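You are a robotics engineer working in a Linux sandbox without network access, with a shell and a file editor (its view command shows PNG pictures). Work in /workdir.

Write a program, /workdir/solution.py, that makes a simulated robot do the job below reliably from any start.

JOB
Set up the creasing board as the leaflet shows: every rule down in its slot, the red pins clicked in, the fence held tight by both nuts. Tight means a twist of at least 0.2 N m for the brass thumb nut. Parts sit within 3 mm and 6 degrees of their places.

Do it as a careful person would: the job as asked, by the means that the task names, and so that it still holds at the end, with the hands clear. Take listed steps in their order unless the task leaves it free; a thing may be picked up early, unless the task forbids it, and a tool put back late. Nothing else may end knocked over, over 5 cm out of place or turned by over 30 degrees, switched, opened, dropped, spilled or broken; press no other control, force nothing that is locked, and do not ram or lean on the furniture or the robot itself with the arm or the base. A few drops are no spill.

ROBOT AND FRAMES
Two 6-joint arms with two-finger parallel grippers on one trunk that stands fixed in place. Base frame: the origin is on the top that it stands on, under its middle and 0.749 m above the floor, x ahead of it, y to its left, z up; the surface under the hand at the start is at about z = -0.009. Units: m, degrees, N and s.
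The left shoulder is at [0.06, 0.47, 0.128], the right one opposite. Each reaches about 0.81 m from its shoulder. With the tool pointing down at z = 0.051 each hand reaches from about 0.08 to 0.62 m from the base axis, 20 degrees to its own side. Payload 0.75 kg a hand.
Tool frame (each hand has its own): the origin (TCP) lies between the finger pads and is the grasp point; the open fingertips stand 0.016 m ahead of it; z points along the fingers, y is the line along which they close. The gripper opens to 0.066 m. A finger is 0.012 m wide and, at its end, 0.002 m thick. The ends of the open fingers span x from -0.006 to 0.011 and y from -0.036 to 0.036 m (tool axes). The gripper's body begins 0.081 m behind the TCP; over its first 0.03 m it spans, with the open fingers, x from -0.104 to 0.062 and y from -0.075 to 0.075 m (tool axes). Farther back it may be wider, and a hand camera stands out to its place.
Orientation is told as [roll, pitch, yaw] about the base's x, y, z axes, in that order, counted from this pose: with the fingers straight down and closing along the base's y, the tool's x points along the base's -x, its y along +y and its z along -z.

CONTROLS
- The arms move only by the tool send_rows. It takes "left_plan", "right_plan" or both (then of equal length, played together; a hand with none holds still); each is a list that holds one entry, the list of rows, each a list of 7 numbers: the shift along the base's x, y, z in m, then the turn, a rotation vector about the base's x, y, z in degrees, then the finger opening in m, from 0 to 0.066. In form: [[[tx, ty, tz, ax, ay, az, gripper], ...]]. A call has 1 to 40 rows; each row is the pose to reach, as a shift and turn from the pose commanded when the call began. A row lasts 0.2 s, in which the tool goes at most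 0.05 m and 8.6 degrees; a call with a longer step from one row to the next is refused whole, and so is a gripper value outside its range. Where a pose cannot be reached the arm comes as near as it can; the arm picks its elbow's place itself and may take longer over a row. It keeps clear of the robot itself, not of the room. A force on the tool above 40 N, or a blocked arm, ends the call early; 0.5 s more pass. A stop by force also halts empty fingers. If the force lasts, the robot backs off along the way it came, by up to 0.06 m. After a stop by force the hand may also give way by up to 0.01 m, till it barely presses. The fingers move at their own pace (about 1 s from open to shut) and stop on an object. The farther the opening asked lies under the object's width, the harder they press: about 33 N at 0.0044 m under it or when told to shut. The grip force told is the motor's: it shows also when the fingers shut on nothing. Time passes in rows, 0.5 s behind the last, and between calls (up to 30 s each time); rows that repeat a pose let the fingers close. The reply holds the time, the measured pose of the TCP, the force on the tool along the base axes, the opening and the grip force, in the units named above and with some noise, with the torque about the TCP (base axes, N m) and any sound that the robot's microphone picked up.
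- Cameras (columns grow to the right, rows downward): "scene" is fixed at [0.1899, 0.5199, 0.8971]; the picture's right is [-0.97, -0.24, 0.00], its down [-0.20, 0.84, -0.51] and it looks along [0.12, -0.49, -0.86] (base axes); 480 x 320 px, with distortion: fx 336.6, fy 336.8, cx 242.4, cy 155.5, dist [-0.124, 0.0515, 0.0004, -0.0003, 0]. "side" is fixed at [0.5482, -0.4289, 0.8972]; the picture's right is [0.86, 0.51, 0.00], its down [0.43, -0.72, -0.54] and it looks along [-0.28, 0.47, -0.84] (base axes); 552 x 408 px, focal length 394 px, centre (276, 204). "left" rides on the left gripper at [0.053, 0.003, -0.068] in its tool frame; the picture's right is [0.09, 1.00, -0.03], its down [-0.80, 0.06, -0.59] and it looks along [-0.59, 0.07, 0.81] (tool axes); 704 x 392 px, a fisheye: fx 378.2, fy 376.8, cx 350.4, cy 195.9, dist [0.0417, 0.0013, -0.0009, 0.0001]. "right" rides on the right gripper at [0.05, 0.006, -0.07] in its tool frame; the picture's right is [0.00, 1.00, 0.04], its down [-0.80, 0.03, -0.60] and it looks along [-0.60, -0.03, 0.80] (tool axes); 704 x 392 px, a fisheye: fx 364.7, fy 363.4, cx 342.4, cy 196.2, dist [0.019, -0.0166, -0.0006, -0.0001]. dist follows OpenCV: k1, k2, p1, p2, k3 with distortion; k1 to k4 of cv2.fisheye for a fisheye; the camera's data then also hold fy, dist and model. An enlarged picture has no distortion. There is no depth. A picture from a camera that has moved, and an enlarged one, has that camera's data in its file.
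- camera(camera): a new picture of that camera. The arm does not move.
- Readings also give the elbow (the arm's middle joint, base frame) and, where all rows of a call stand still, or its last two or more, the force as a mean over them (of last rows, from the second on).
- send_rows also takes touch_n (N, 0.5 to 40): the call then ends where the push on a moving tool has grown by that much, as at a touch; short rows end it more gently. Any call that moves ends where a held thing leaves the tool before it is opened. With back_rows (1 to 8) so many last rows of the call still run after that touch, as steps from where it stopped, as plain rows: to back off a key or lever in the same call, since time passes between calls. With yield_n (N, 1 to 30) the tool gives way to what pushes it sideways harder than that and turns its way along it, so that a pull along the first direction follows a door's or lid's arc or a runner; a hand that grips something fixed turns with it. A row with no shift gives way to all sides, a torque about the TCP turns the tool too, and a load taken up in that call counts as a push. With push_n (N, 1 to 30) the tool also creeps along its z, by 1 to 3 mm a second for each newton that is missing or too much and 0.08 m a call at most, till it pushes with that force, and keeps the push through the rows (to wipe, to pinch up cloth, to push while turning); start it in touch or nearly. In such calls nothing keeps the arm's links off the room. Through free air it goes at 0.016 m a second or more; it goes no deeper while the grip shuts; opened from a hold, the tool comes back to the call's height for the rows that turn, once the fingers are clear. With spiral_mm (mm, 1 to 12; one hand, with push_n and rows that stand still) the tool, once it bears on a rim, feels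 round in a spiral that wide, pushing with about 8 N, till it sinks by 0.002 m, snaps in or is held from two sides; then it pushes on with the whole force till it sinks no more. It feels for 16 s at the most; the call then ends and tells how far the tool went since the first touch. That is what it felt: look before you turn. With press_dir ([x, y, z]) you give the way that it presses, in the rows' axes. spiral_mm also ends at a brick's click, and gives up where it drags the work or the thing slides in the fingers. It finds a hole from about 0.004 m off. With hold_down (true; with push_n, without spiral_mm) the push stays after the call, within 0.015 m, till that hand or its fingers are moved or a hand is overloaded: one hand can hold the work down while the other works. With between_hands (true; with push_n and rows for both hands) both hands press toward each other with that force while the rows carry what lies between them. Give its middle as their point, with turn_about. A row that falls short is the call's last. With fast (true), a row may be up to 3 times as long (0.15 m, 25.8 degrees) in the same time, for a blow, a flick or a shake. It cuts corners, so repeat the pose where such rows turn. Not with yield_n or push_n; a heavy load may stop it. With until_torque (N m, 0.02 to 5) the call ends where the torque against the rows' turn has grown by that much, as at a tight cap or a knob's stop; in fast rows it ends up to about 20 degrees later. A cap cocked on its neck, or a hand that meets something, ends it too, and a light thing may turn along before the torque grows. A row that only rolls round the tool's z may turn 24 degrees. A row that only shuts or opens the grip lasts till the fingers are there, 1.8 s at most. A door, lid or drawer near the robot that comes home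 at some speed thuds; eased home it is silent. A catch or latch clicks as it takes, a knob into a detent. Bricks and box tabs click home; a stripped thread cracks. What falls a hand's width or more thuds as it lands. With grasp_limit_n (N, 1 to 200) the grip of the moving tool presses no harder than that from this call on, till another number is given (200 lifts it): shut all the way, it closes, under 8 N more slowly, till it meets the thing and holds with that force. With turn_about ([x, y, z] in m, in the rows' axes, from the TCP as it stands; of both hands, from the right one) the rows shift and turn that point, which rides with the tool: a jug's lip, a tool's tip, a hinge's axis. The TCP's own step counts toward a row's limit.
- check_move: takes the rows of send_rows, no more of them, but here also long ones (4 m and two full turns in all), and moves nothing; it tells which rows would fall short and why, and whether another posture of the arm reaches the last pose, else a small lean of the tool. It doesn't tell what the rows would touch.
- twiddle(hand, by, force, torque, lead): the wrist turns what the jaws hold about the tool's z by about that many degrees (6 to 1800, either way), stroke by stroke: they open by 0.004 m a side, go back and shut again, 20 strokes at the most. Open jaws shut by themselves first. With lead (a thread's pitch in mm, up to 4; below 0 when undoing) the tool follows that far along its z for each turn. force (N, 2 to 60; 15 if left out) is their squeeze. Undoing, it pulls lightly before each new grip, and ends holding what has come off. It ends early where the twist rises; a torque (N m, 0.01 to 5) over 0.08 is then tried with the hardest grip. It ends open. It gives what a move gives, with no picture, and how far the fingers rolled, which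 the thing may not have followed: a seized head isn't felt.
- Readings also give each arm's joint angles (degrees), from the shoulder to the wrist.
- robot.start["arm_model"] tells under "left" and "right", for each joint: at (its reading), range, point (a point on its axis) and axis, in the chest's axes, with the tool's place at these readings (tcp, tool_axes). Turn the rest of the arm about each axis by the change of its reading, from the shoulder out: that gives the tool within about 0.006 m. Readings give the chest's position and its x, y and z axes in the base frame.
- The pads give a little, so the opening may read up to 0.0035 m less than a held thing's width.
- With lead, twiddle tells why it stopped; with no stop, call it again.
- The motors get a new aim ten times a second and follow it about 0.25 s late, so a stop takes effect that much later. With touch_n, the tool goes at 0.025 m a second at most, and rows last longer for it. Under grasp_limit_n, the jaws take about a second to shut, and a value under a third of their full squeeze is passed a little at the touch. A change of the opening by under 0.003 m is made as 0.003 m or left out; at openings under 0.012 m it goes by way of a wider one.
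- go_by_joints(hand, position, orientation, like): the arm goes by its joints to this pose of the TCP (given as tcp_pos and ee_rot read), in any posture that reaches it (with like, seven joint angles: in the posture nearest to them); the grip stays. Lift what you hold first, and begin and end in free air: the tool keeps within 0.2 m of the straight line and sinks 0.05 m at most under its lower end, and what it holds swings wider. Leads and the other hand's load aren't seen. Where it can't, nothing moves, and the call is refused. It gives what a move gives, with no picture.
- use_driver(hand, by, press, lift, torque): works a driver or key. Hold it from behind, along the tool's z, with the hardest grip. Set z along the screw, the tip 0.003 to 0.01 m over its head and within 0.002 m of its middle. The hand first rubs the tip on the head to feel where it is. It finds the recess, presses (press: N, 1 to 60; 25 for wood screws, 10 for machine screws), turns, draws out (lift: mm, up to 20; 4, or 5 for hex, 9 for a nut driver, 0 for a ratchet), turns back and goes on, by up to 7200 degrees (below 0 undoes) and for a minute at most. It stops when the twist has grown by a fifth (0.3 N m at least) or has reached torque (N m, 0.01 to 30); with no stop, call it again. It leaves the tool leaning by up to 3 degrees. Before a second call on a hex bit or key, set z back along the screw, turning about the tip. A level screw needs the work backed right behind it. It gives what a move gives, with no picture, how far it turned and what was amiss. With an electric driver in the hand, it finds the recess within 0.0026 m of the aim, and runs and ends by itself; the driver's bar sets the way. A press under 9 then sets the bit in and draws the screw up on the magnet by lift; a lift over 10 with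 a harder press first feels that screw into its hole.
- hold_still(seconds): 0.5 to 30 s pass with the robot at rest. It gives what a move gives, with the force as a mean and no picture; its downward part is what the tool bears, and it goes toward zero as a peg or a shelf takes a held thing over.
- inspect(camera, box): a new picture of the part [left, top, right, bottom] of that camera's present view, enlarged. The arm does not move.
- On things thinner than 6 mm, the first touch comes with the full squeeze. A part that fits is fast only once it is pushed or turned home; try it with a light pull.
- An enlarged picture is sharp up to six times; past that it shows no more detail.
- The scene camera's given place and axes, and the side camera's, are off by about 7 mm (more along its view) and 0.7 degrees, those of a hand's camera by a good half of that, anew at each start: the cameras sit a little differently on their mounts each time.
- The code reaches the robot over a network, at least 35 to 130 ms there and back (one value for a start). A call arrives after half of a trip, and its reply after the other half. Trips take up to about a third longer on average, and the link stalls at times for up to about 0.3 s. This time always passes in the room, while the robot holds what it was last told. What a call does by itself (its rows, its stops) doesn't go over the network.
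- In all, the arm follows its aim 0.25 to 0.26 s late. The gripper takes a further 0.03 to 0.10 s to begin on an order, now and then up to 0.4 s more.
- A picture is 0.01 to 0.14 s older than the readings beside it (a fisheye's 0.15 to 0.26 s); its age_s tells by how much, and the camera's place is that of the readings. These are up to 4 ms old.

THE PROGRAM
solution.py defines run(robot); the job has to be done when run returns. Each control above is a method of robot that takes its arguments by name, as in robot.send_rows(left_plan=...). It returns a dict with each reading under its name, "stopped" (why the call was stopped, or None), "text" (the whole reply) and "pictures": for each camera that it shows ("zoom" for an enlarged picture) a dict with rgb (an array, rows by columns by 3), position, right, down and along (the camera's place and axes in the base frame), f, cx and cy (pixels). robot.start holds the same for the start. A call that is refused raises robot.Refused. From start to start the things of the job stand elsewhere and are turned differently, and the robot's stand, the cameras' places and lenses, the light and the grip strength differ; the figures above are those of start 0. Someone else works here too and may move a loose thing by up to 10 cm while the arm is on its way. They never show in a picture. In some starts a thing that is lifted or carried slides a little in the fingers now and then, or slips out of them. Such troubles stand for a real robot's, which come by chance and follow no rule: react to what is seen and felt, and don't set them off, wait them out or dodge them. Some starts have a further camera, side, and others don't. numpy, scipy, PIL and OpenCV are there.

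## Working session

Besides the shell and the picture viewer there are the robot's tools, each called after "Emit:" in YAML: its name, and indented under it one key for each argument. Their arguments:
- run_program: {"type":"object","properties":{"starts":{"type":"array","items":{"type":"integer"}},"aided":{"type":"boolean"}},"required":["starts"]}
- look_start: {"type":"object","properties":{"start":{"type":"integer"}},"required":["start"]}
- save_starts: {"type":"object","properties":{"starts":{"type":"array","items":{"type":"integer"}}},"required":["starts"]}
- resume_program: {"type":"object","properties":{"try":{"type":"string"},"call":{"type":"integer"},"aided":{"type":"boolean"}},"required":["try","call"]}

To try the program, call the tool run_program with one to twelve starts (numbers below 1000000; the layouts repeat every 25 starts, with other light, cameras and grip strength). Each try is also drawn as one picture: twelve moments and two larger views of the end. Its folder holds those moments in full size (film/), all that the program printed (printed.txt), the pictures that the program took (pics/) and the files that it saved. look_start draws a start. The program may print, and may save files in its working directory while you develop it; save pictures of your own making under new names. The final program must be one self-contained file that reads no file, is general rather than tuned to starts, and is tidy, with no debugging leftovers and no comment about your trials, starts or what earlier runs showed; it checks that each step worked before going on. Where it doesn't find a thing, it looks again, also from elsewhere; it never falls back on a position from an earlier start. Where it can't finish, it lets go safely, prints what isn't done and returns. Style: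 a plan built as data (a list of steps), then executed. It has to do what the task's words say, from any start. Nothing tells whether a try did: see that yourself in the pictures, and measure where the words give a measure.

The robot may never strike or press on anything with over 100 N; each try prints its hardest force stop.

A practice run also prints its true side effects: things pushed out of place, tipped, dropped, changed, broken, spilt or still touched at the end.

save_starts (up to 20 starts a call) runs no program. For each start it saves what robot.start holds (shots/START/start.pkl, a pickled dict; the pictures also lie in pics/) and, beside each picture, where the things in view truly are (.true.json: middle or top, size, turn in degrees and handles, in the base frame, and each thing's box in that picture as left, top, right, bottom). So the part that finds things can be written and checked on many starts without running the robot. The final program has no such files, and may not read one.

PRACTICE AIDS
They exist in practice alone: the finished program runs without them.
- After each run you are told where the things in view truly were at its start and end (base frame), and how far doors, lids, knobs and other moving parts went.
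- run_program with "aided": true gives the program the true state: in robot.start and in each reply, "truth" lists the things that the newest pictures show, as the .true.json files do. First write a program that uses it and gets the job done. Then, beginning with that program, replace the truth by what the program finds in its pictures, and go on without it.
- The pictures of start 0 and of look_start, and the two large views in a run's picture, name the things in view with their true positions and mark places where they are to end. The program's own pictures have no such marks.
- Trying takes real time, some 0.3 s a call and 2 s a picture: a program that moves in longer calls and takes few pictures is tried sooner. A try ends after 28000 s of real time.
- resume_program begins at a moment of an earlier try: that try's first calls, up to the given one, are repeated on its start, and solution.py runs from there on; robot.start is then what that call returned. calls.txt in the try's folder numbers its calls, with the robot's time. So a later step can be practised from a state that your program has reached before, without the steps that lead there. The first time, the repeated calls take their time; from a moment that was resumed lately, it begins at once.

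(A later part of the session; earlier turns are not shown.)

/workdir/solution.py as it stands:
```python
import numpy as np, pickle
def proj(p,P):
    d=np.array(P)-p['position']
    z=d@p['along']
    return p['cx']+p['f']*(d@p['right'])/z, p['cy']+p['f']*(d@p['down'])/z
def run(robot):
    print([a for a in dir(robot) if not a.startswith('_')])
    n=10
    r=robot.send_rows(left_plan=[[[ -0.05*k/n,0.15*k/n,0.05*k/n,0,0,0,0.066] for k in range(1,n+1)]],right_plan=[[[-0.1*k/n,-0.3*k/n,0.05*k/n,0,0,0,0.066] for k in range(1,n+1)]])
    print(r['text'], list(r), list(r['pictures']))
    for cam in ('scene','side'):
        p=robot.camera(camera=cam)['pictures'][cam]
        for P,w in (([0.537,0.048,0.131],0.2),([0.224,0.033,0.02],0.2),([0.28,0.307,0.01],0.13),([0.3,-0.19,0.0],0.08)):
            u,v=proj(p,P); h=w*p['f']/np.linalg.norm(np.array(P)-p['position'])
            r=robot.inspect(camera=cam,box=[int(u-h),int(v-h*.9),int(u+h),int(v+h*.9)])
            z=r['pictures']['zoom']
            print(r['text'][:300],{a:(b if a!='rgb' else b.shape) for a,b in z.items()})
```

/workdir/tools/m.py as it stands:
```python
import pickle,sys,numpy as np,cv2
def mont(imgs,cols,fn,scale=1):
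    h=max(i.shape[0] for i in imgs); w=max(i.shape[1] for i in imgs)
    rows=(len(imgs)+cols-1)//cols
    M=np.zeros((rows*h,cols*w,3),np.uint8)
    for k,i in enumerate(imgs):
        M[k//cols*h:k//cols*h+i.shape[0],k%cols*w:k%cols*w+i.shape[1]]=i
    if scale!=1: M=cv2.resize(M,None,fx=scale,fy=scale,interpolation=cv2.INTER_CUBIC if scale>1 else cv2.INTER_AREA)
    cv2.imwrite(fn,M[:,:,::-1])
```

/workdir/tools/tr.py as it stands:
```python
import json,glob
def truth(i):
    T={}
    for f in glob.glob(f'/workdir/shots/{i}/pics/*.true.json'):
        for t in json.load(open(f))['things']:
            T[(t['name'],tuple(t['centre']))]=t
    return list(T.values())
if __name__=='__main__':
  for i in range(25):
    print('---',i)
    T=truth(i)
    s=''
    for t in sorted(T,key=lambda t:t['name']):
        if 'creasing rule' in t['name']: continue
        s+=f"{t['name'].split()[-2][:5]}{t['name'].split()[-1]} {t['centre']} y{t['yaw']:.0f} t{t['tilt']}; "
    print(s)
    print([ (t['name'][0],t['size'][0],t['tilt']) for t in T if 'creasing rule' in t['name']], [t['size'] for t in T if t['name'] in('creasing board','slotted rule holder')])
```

View /workdir/v/a.png

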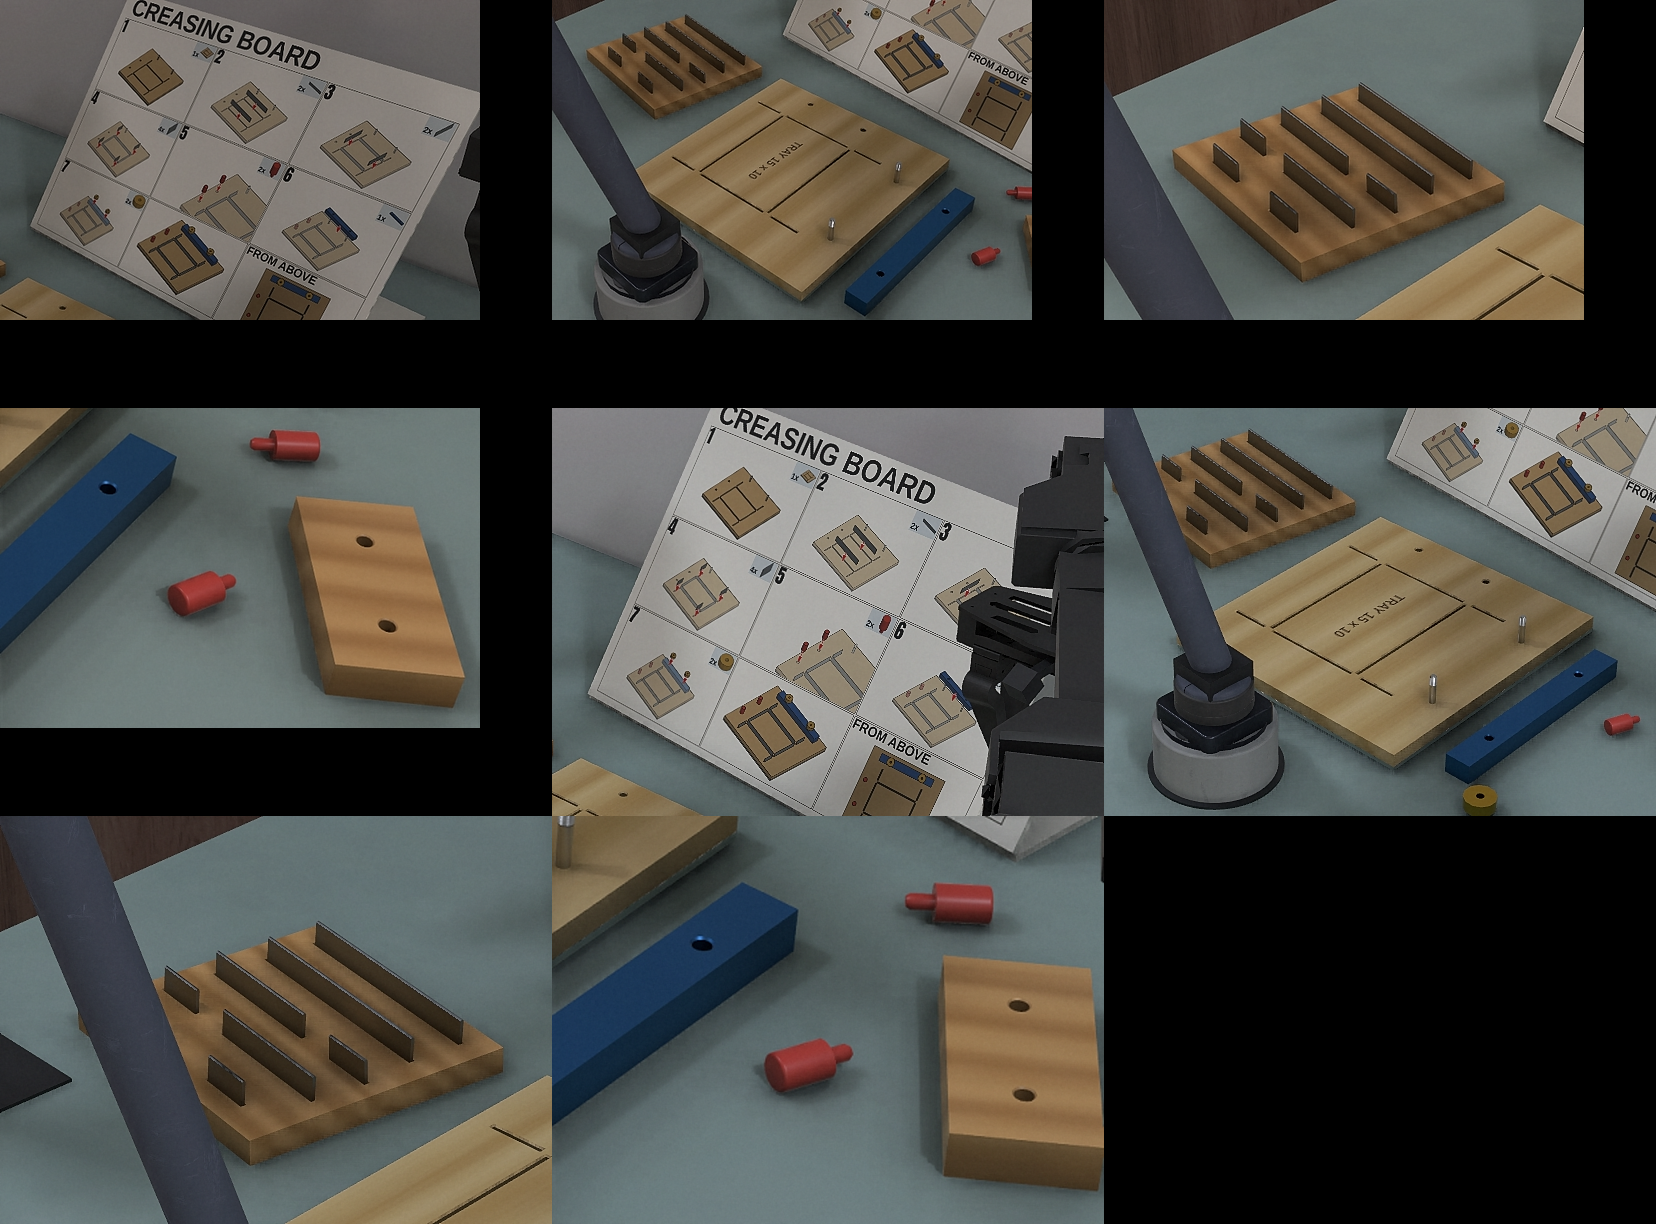

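```bash
cd /workdir
cat > tools/base.py <<'E'
import numpy as np, pickle, cv2
from scipy.spatial.transform import Rotation as Rot
R0=np.diag([-1.,1,-1])
def rot(v): return Rot.from_rotvec(np.radians(v)).as_matrix()
def rpy(a): return Rot.from_euler('xyz',a,degrees=True).as_matrix()@R0
class Rec:
    def __init__(s,robot): s.r=robot; s.log=[('start',{},robot.start)]; s.Refused=robot.Refused; s.start=robot.start
    def __getattr__(s,n):
        def f(**k):
            r=getattr(s.r,n)(**k); s.log.append((n,k,r)); return r
        return f
    def note(s,**k): s.log.append(('note',k,{}))
    def save(s): pickle.dump(s.log,open('log.pkl','wb'))
class Arm:
    def __init__(s,robot,h):
        s.r=robot; s.h=h; s.read(robot.start); s.cp=s.p.copy(); s.cR=s.R.copy(); s.g=0.066
    def read(s,r):
        h=s.h; s.last=r
        s.p=np.array(r[h+'_tcp_pos']); s.R=rpy(r[h+'_ee_rot']); s.F=np.array(r[h+'_ft_force']); s.q=np.array(r[h+'_joint angles']); s.w=r[h+'_grip_width']
    def move(s,p=None,R=None,g=None,step=0.04,ang=8,hold=0,**k):
        p=s.cp if p is None else np.array(p,float); R=s.cR if R is None else R; g=s.g if g is None else g
        d=p-s.cp; w=np.degrees(Rot.from_matrix(R@s.cR.T).as_rotvec())
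        n=int(max(1,np.ceil(np.linalg.norm(d)/step),np.ceil(np.linalg.norm(w)/ang)))
        rows=[[*(d*i/n),*(w*i/n),g] for i in range(1,n+1)]; rows+=[rows[-1]]*hold
        r=s.r.send_rows(**{s.h+'_plan':[np.array(rows).tolist()]},**k)
        s.cp=p; s.cR=R; s.g=g; s.read(r)
        if r['stopped']: print('STOP',r['stopped'])
        return r
    def pic(s): return s.r.camera(camera=s.h)['pictures'][s.h]
    def zoom(s,box): return s.r.inspect(camera=s.h,box=box)['pictures']['zoom']
    def say(s,t=''):
        print(t,s.h,'cmd',np.round(s.cp*1000,1),'err',np.round((s.p-s.cp)*1000,1),'rerr',np.round(np.degrees(Rot.from_matrix(s.R@s.cR.T).as_rotvec()),1),'F',s.F,'w',s.w,'q',s.q)
E
cat > /tmp/e.py <<'E'
def run(robot):
    robot=Rec(robot)
    print(robot.start.get('truth'))
    L=Arm(robot,'left'); R=Arm(robot,'right')
    R.move([0.25,-0.35,0.25],R0); R.say()
    for g in (0.066,0.04,0.02,0.0):
        R.move(g=g); R.say(); R.pic()
    L.move([0.15,0.05,0.25],R0); L.say(); p=L.pic()
    print(robot.log[-1][2]['text'])
    for P,a in (([0.2,0.05,0.25],[0,25,0]),([0.22,0.1,0.2],[0,0,-90]),([0.22,0.05,0.25],[0,25,-90]),([0.2,0.05,0.1],[0,0,0]),([0.22,0.08,0.1],[0,0,-90]),([0.22,0.08,0.05],[0,0,-90])):
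        L.move(P,rpy(a),hold=2); L.say(); L.pic()
    L.zoom([250,50,450,200]); L.zoom([0,0,200,120]); L.zoom([0,0,704,392])
    for g in (0.04,0.02,0.0):
        L.move(g=g); L.say(); L.pic()
    L.zoom([250,50,450,200])
    robot.save()
E
cat tools/base.py /tmp/e.py > solution.py
```

```text
(no output)
```

Emit:
run_program:
  starts: [3]
  aided: true

```text
start 3: the program ran to its end; ended at 31 s after 33 calls; force stops 0; side effects: none; picture: runs/005_start3/film.png
truly, at the start (base frame, m): creasing board middle [0.224, 0.033, 0.021], turned -176.0 degrees; long creasing rule middle [0.348, 0.299, 0.017], turned 83.0 degrees; long creasing rule middle [0.314, 0.303, 0.017], turned 83.0 degrees; medium creasing rule middle [0.284, 0.337, 0.017], turned 83.0 degrees; medium creasing rule middle [0.243, 0.282, 0.017], turned 83.0 degrees; short creasing rule middle [0.273, 0.248, 0.017], turned -96.0 degrees; short creasing rule middle [0.254, 0.371, 0.017], turned 83.0 degrees; short creasing rule middle [0.218, 0.355, 0.017], turned 83.0 degrees; short creasing rule middle [0.208, 0.276, 0.017], turned 83.0 degrees; blue fence bar middle [0.231, -0.134, 0.007], turned -176.0 degrees; red side pin middle [0.278, -0.19, 0.005], turned -18.0 degrees; brass thumb nut middle [0.005, -0.165, 0.005], turned -7.0 degrees; red side pin middle [0.387, -0.163, 0.005], turned 133.0 degrees; brass thumb nut middle [0.116, -0.18, 0.005], turned 167.0 degrees; slotted rule holder middle [0.28, 0.307, 0.006], turned -97.0 degrees; creasing board leaflet middle [0.537, 0.048, 0.131], turned -93.0 degrees
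truly, at the end (base frame, m): creasing board middle [0.224, 0.033, 0.021], turned -176.0 degrees; long creasing rule middle [0.348, 0.299, 0.017], turned 83.0 degrees; long creasing rule middle [0.314, 0.303, 0.017], turned 83.0 degrees; medium creasing rule middle [0.284, 0.337, 0.017], turned 83.0 degrees; medium creasing rule middle [0.243, 0.282, 0.017], turned 83.0 degrees; short creasing rule middle [0.254, 0.371, 0.017], turned 83.0 degrees; short creasing rule middle [0.218, 0.355, 0.017], turned 83.0 degrees; short creasing rule middle [0.208, 0.276, 0.017], turned 83.0 degrees; blue fence bar middle [0.231, -0.134, 0.007], turned -176.0 degrees; red side pin middle [0.278, -0.19, 0.005], turned -18.0 degrees; brass thumb nut middle [0.005, -0.165, 0.005], turned -7.0 degrees; red side pin middle [0.387, -0.163, 0.005], turned 133.0 degrees; brass thumb nut middle [0.116, -0.18, 0.005], turned 167.0 degrees; slotted rule holder middle [0.28, 0.307, 0.006], turned -97.0 degrees; pink layer cake middle [0.282, -0.429, 0.021], turned 89.0 degrees; green coconut cake middle [0.218, -0.427, 0.023], turned 89.0 degrees
ilt': 0, 'foot_top_z': [-0.002, 0.012]}, {'name': 'slotted rule holder', 'centre': [0.28, 0.307, 0.006], 'size': [0.18, 0.17, 0.016], 'yaw': -97.0, 'tilt': 0, 'foot_top_z': [-0.002, 0.014]}, {'name': 'creasing board leaflet', 'centre': [0.537, 0.048, 0.131], 'size': [0.42, 0.193, 0.265], 'yaw': -93.0, 'tilt': 0, 'foot_top_z': [-0.002, 0.264]}]
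 right cmd [ 250. -350.  250.] err [0.6 1.  7.8] rerr [ 0.5 -0.4 -0.1] F [4.4 4.1 2.9] w 0.0661 q [ 32.2 -25.3   0.  109.    0.2  95.7  32.3]
 right cmd [ 250. -350.  250.] err [0.1 0.1 7.4] rerr [ 0.4 -0.3 -0.1] F [5.2 4.3 3.5] w 0.0661 q [ 32.2 -25.4   0.  109.2   0.2  95.8  32.2]
 right cmd [ 250. -350.  250.] err [-0.7 -0.5  7.5] rerr [ 0.6 -0.3  0. ] F [5.4 4.1 4.9] w 0.0399 q [ 32.  -25.7   0.  109.4   0.4  95.8  32. ]
 right cmd [ 250. -350.  250.] err [-0.8 -0.5  7.5] rerr [ 0.6 -0.2  0.1] F [2.5 2.3 1.3] w 0.0201 q [ 32.  -25.7   0.  109.4   0.4  95.8  31.9]
 right cmd [ 250. -350.  250.] err [-0.9 -0.4  7.5] rerr [ 0.6 -0.2  0.1] F [1.7 2.1 2. ] w 0.0 q [ 32.  -25.7   0.  109.4   0.5  95.8  31.9]
 left cmd [150.  50. 250.] err [-0.8 -0.5 -0.4] rerr [ 0.5 -0.3 -0.4] F [-2.1 10.9 -5.8] w 0.0661 q [78.2 14.9  0.  66.1 -0.4 99.4 77.7]
taken
 left cmd [200.  50. 250.] err [0.8 0.2 0.2] rerr [ 0.3 -0.8  0.4] F [-5.9 10.1 -6.3] w 0.0661 q [ 62.1  25.1   0.   53.8  22.9 111.5  69. ]
 left cmd [220. 100. 200.] err [ 0.1 -1.2 -6. ] rerr [0.8 1.5 0.1] F [  4.9 -11.4   2.3] w 0.0661 q [ 66.1   9.8   0.   83.9   1.   87.6 -23.8]
 left cmd [220.  50. 250.] err [  2.1  10.  -10.4] rerr [-5.   0.6  0.1] F [-4.8 15.1 -7.3] w 0.0661 q [ 71.1  34.2   0.   39.5  -7.1 125.3 -22.1]
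 left cmd [200.  50. 100.] err [  0.1  11.7 -17.3] rerr [ 1.4 -4.9 -0.2] F [  3.4 -12.6  -1.4] w 0.0661 q [73.4 18.6  0.  93.2 -5.5 68.1 75.2]
 left cmd [220.  80. 100.] err [  0.4  11.7 -17.3] rerr [-4.2  0.9  0.3] F [ 4.  -8.4 -2.1] w 0.0661 q [ 65.8  13.1   0.  101.5   2.8  61.9 -25.2]
 left cmd [220.  80.  50.] err [ 0.1 12.1 -6.2] rerr [-5.3  0.4  0.4] F [ 0.8 -0.1  4.3] w 0.0661 q [ 65.8  15.8   0.  106.    3.1  53.7 -25.7]
 left cmd [220.  80.  50.] err [-0.7 12.2 -7. ] rerr [-5.4  0.6 -0.1] F [ 0.  -2.1  3.6] w 0.0399 q [ 65.8  15.8   0.  106.1   3.4  53.5 -26.3]
 left cmd [220.  80.  50.] err [-0.3 12.4 -7. ] rerr [-5.3  0.5 -0.2] F [-0.7  1.2  3.1] w 0.0201 q [ 65.8  15.8   0.  106.1   3.2  53.5 -26.3]
 left cmd [220.  80.  50.] err [-0.8 12.1 -7. ] rerr [-5.4  0.6 -0.2] F [-0.1 -0.2  3.6] w 0.0 q [ 65.8  15.8   0.  106.1   3.4  53.5 -26.4]
```

Emit:
save_starts:
  starts: [25,26,27,28,39,50]

```text
shots/25: start.pkl, pics/000_scene.true.json, pics/000_right.true.json, pics/000_left.true.json, pics/000_side.true.json
shots/26: start.pkl, pics/000_scene.true.json, pics/000_right.true.json, pics/000_left.true.json, pics/000_side.true.json
shots/27: start.pkl, 
shots/28: start.pkl, pics/000_scene.true.json, pics/000_right.true.json, pics/000_left.true.json, pics/000_side.true.json
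shots/39: start.pkl, 
shots/50: start.pkl, pics/000_scene.true.json, pics/000_right.true.json, pics/000_left.true.json, pics/000_side.true.json
```

```bash
cd /workdir; ls runs/005_start3; python3 -c "
import sys,glob; sys.path.insert(0,'tools')
from m import *
from tr import *
for i in (25,26,28,50):
    print(i,[(t['name'][-5:],t['centre'],t['yaw'],t['tilt']) for t in truth(i) if 'creasing rule' not in t['name']], list(pickle.load(open(f'shots/{i}/start.pkl','rb'))['pictures']))
L=pickle.load(open('runs/005_start3/log.pkl','rb'))
P=[list(r['pictures'].values())[0] for n,k,r in L if n in('camera','inspect')]
print([ (k,r['text'],[(a,b) for a,b in r['pictures']['zoom'].items() if a!='rgb']) for n,k,r in L if n=='inspect'][:2])
print(list(L[3][2]))
mont([p['rgb'] for p in P[2:11]+P[11:14]+P[15:]],3,'v/a.png',0.9)
"
```

```text
calls.txt
film
film.png
log.pkl
pics
printed.txt
solution.py
25 [('board', [0.354, -0.014, 0.014], -94.0, 0), ('e bar', [0.282, -0.182, 0.0], -12.0, 0), ('e pin', [0.314, -0.332, -0.002], 112.0, 90), ('b nut', [0.245, -0.269, -0.002], 118.0, 0), ('e pin', [0.443, -0.234, -0.002], 112.0, 90), ('b nut', [0.353, -0.331, -0.002], -168.0, 0), ('older', [0.303, 0.287, -0.001], -93.0, 0), ('older', [0.373, -0.258, 0.0], -93.0, 180)] ['scene', 'right', 'left', 'side']
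26 [('board', [0.341, 0.054, 0.015], -90.0, 0), ('e bar', [0.318, -0.156, 0.002], 1.0, 0), ('e pin', [0.39, -0.286, 0.0], -39.0, 90), ('b nut', [0.171, -0.265, 0.0], -36.0, 0), ('e pin', [0.487, -0.218, 0.0], 154.0, 90), ('b nut', [0.275, -0.357, 0.0], 28.0, 0), ('older', [0.293, 0.312, 0.001], -93.0, 0), ('older', [0.391, -0.228, 0.002], -89.0, 0)] ['scene', 'right', 'left', 'side']
28 [('board', [0.224, 0.033, 0.021], -176.0, 0), ('e bar', [0.231, -0.134, 0.007], -176.0, 0), ('e pin', [0.278, -0.19, 0.005], -18.0, 90), ('b nut', [0.005, -0.165, 0.005], -7.0, 0), ('e pin', [0.387, -0.163, 0.005], 133.0, 90), ('b nut', [0.116, -0.18, 0.005], 167.0, 0), ('aflet', [0.537, 0.048, 0.131], -93.0, 0), ('older', [0.324, -0.241, 0.007], -51.0, 0)] ['scene', 'right', 'left', 'side']
50 [('board', [0.354, -0.014, 0.014], -94.0, 0), ('e bar', [0.282, -0.182, 0.0], -12.0, 0), ('e pin', [0.314, -0.332, -0.002], 112.0, 90), ('b nut', [0.245, -0.269, -0.002], 118.0, 0), ('e pin', [0.443, -0.234, -0.002], 112.0, 90), ('b nut', [0.353, -0.331, -0.002], -168.0, 0), ('older', [0.303, 0.287, -0.001], -93.0, 0), ('older', [0.373, -0.258, 0.0], -93.0, 180)] ['scene', 'right', 'left', 'side']
[({'camera': 'left', 'box': [250, 50, 450, 200]}, '3.24 times; it has an f, cx and cy of its own', [('position', array([0.2221, 0.1486, 0.1062])), ('right', array([ 0.9944,  0.0784, -0.0713])), ('down', array([ 0.1059, -0.7565,  0.6453])), ('along', array([-0.0034, -0.6492, -0.7605])), ('f', 1201.1), ('cx', 432.4), ('cy', 613.2), ('age_s', 0.199)]), ({'camera': 'left', 'box': [0, 0, 200, 120]}, '1.47 times; it has an f, cx and cy of its own', [('position', array([0.2221, 0.1486, 0.1062])), ('right', array([ 0.9944,  0.0784, -0.0713])), ('down', array([ 0.1059, -0.7565,  0.6453])), ('along', array([-0.0034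, -0.6492, -0.7605])), ('f', 543.8), ('cx', 979.1), ('cy', 676.8), ('age_s', 0.182)])]
['stopped', 'text', 'taken', 'truth', 'pictures']
```

View /workdir/v/a.png

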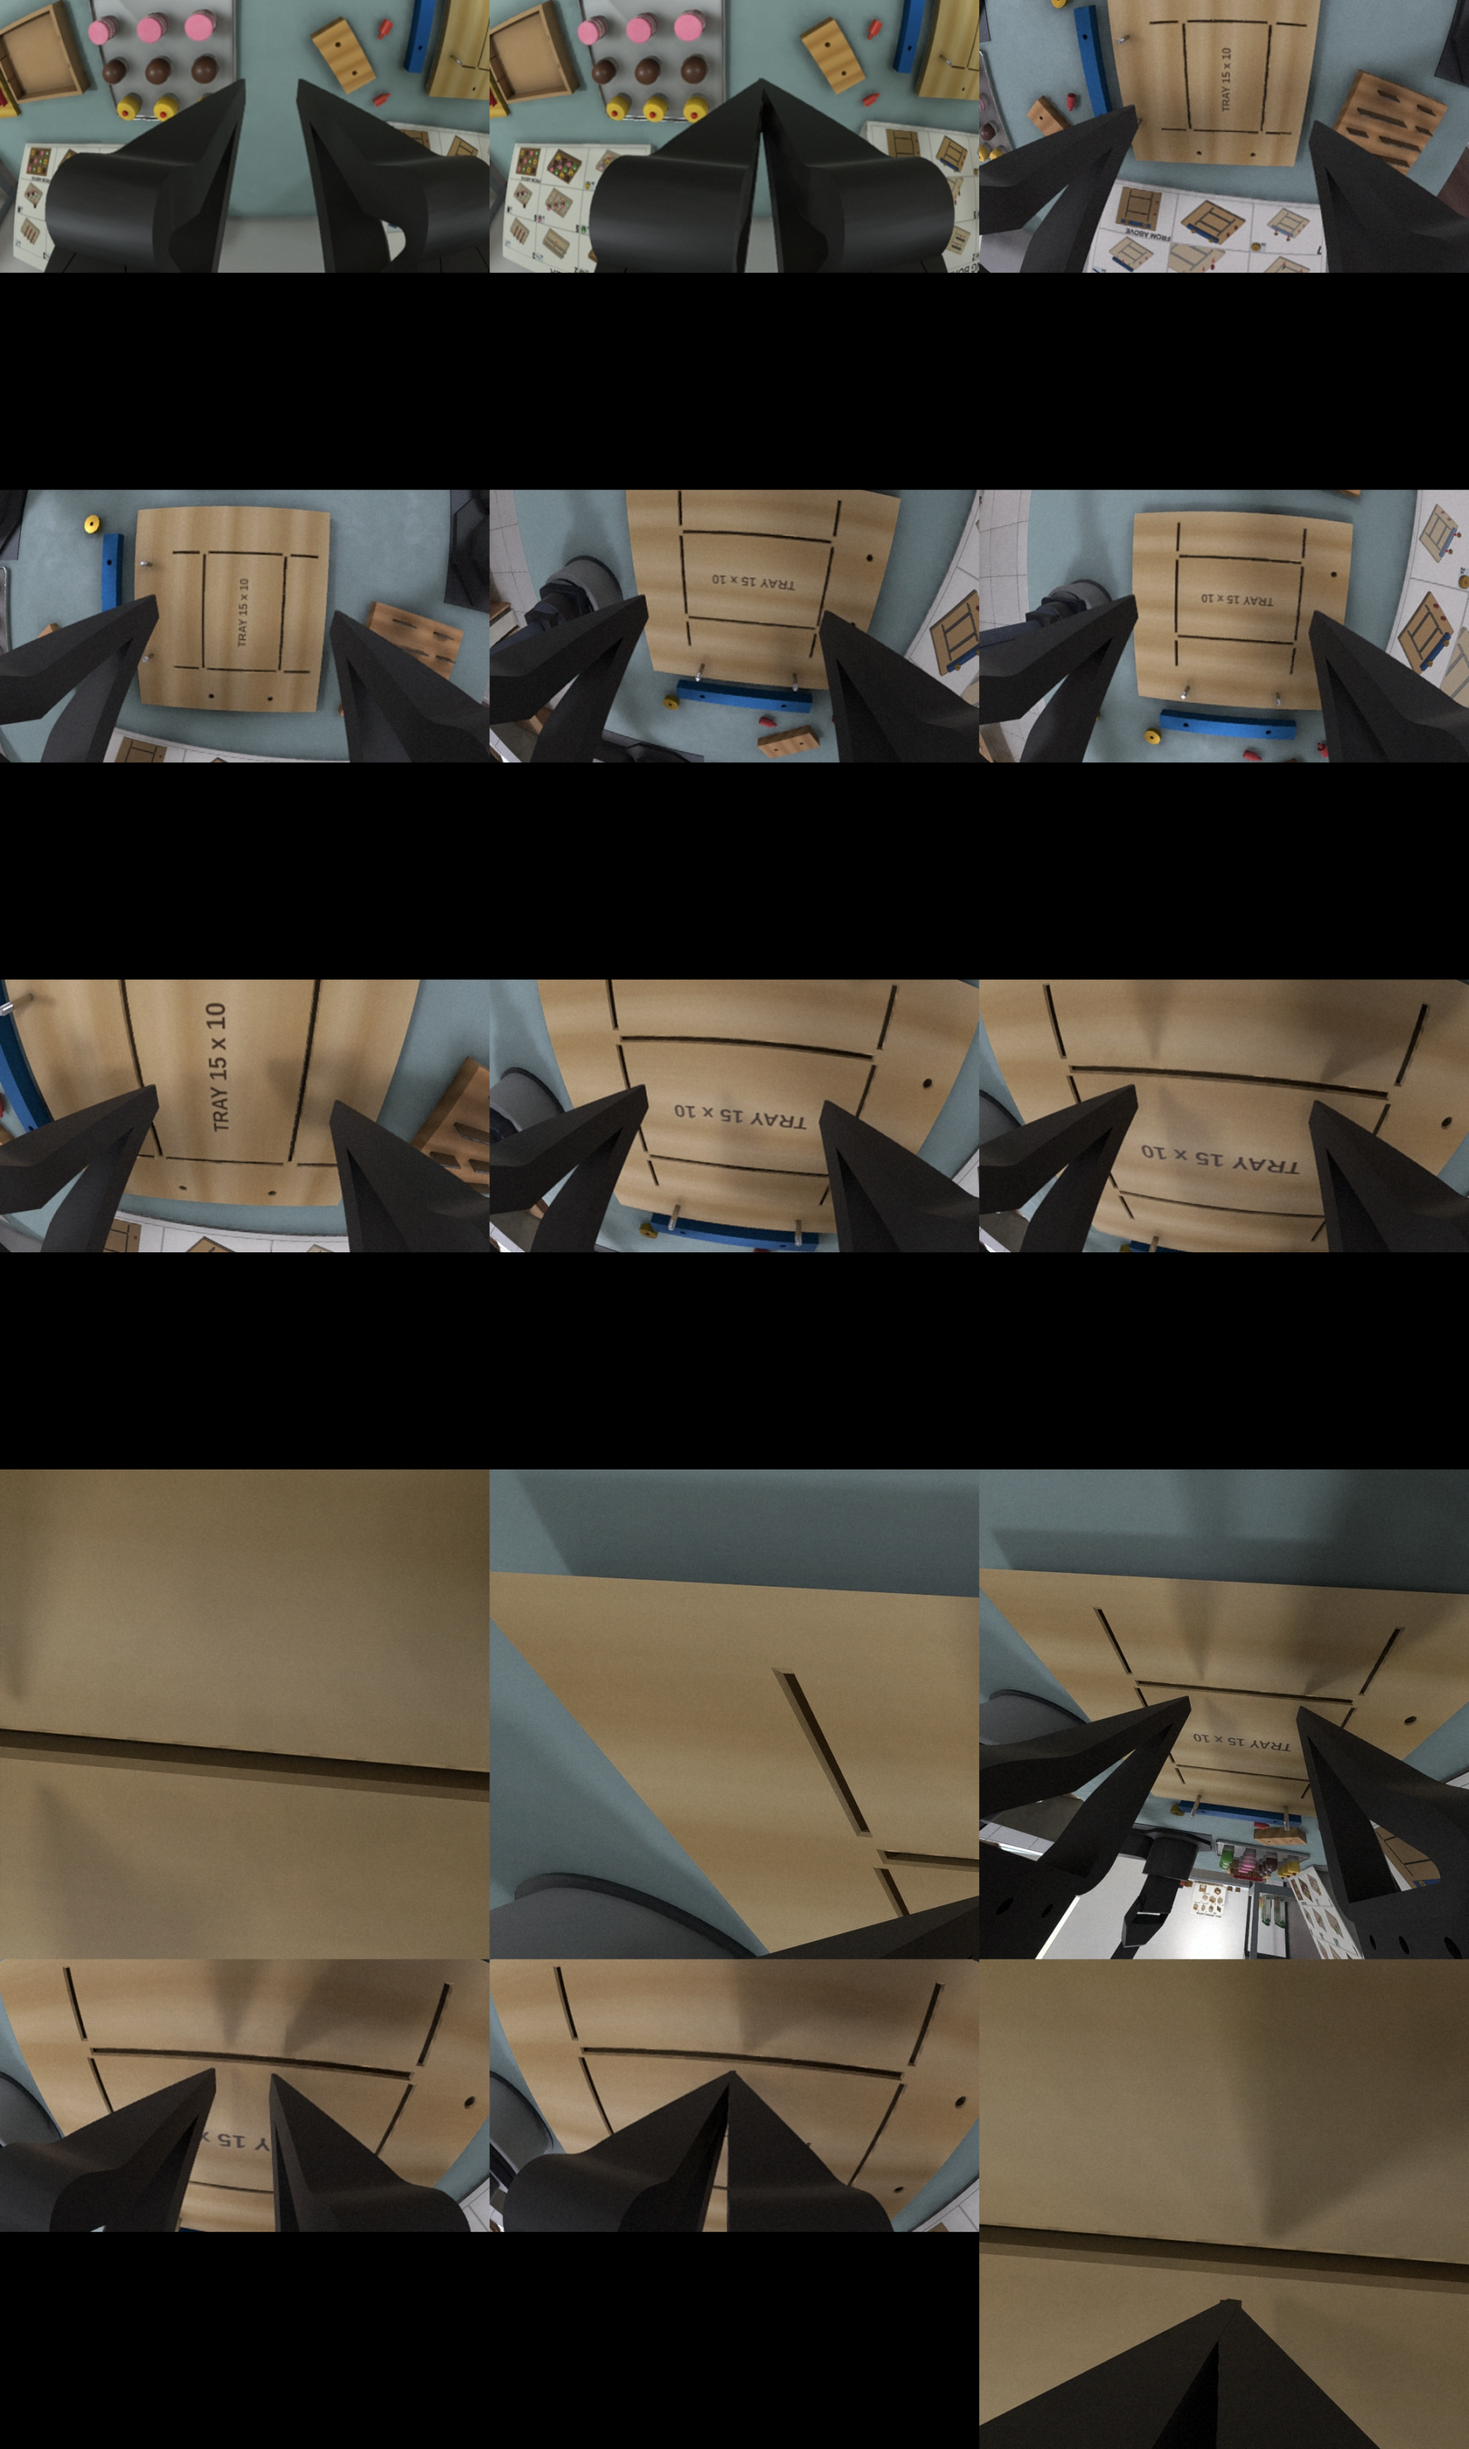

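```bash
cd /workdir; cat >> tools/base.py <<'E'
SH={'left':np.array([0.06,0.47,0.128]),'right':np.array([0.06,-0.47,0.128])}
def ikq(h,p,R):
    """azimuth, upper-arm elevation, bend, roll, pitch, spin (deg), wrist distance"""
    w=p-0.2*R[:,2]-SH[h]; d=np.linalg.norm(w); az=np.arctan2(w[1],w[0])
    if d>0.605: return None
    a,b=0.3059,0.3
    bend=np.arccos((d*d-a*a-b*b)/(2*a*b)); el=np.arctan2(w[2],np.hypot(w[0],w[1]))+np.arctan2(b*np.sin(bend),a+b*np.cos(bend))
    F=Rot.from_euler('ZY',[az,bend-el]).as_matrix()
    M=F.T@R@np.array([[0,0,-1],[0,1,0],[1,0,0]]).T.T
    M=F.T@np.column_stack([R[:,2],R[:,1],-R[:,0]])
    r,pi,s=Rot.from_matrix(M).as_euler('XYX',degrees=True)
    sg=-1 if h=='left' else 1
    return np.array([sg*np.degrees(az),78.69-np.degrees(el),0,np.degrees(bend)+11.31,sg*r,pi,sg*s]),d
def fish(p,a,b):
    r=np.hypot(a,b); t=np.arctan(r); k=p['dist']; td=t*(1+k[0]*t**2+k[1]*t**4+k[2]*t**6+k[3]*t**8); s=td/max(r,1e-9)
    return p['cx']+p['f']*a*s,p['cy']+p['fy']*b*s
def vbox(p,a,b,s):
    l,y0=fish(p,a-s,b); r,y1=fish(p,a+s,b); y=(y0+y1)/2
    return [float(l),float(max(0,y-20)),float(r),float(y+20)]
E
cat > /tmp/e.py <<'E'
def run(robot):
    robot=Rec(robot)
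    B=[t for t in robot.start['truth'] if t['name']=='creasing board'][0]; c=np.array(B['centre']); c[2]=B['foot_top_z'][0]+0.02
    L=Arm(robot,'left'); R=Arm(robot,'right')
    print(ikq('left',L.p,L.R),L.q,ikq('right',R.p,R.R),R.q)
    R.move([0.3,-0.35,0.25],R0); L.move([0.3,0.35,0.25],R0)
    rng=np.random.default_rng(1)
    for cam in ('scene','side'):
        p=robot.start['pictures'][cam]; d=c-p['position']; z=d@p['along']; u=p['cx']+p['f']*(d@p['right'])/z; v=p['cy']+p['f']*(d@p['down'])/z; h=0.2*p['f']/z
        robot.inspect(camera=cam,box=[u-h,v-h*.6,u+h,v+h*.6])
    for A in (L,R):
        home=A.cp.copy(); sg=1 if A.h=='left' else -1
        poses=[]
        while len(poses)<36:
            Rm=rot([0,0,-sg*50+rng.uniform(-130,130)])@rot([rng.uniform(-15,15),rng.uniform(-10,35),0])@R0
            hgt=rng.uniform(0.07,0.22)
            look=Rm@np.array([-0.3,0,0.95]); cam=c+np.r_[rng.uniform(-0.06,0.06,2),0]+look*(hgt+0.06)/look[2]
            p=cam-Rm@np.array([0.05,0,-0.07])
            k=ikq(A.h,p,Rm)
            if k is None or k[1]>0.585 or k[0][5]>115 or abs(k[0][6])>160 or p[0]<0.15 or p[0]>c[0]+0.09 or (p-0.2*Rm[:,2])[0]<0.14 or p[2]<c[2]+0.05: continue
            poses.append((k[0][6],p,Rm))
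        poses.sort(key=lambda t:t[0]); 
        poses=poses[18::2]+poses[::-1][0::2]+poses[0:18:2]
        for _,p,Rm in poses:
            A.move(p,Rm,hold=3); A.say()
            robot.note(h=A.h,cp=A.cp,cR=A.cR)
            A.zoom(vbox(robot.start['pictures'][A.h],0,-0.35,0.8))
        A.move(A.cp+[0,0,0.05]); A.move(home,R0)
    robot.save()
E
cat tools/base.py /tmp/e.py > solution.py; python3 -c "
exec(open('tools/base.py').read())
s=pickle.load(open('shots/0/start.pkl','rb'))
for h in ('left','right'): print(ikq(h,np.array(s[h+'_tcp_pos']),rpy(s[h+'_ee_rot'])),s[h+'_joint angles'])
print(ikq('left',np.array([.2,.05,.25]),rpy([0,25,0])))
"
```

```text
(array([3.99312304e+01, 4.36695014e+00, 0.00000000e+00, 8.08803065e+01,
       6.31847687e-02, 9.56106640e+01, 3.97338827e+01]), np.float64(0.49763527676934505)) [39.9, 4.5, 0.0, 80.8, 0.1, 95.6, 39.7]
(array([ 5.37320827e+01,  2.47396185e+01,  0.00000000e+00,  5.98777669e+01,
       -5.47008384e-02,  9.64628971e+01,  5.34217255e+01]), np.float64(0.5522946887364858)) [53.7, 24.8, 0.0, 59.9, 0.0, 96.4, 53.4]
(array([ 61.87192569,  25.14248937,   0.        ,  53.86368817,
        23.63478236, 111.61821408,  68.6247403 ]), np.float64(0.5646046782173061))
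```

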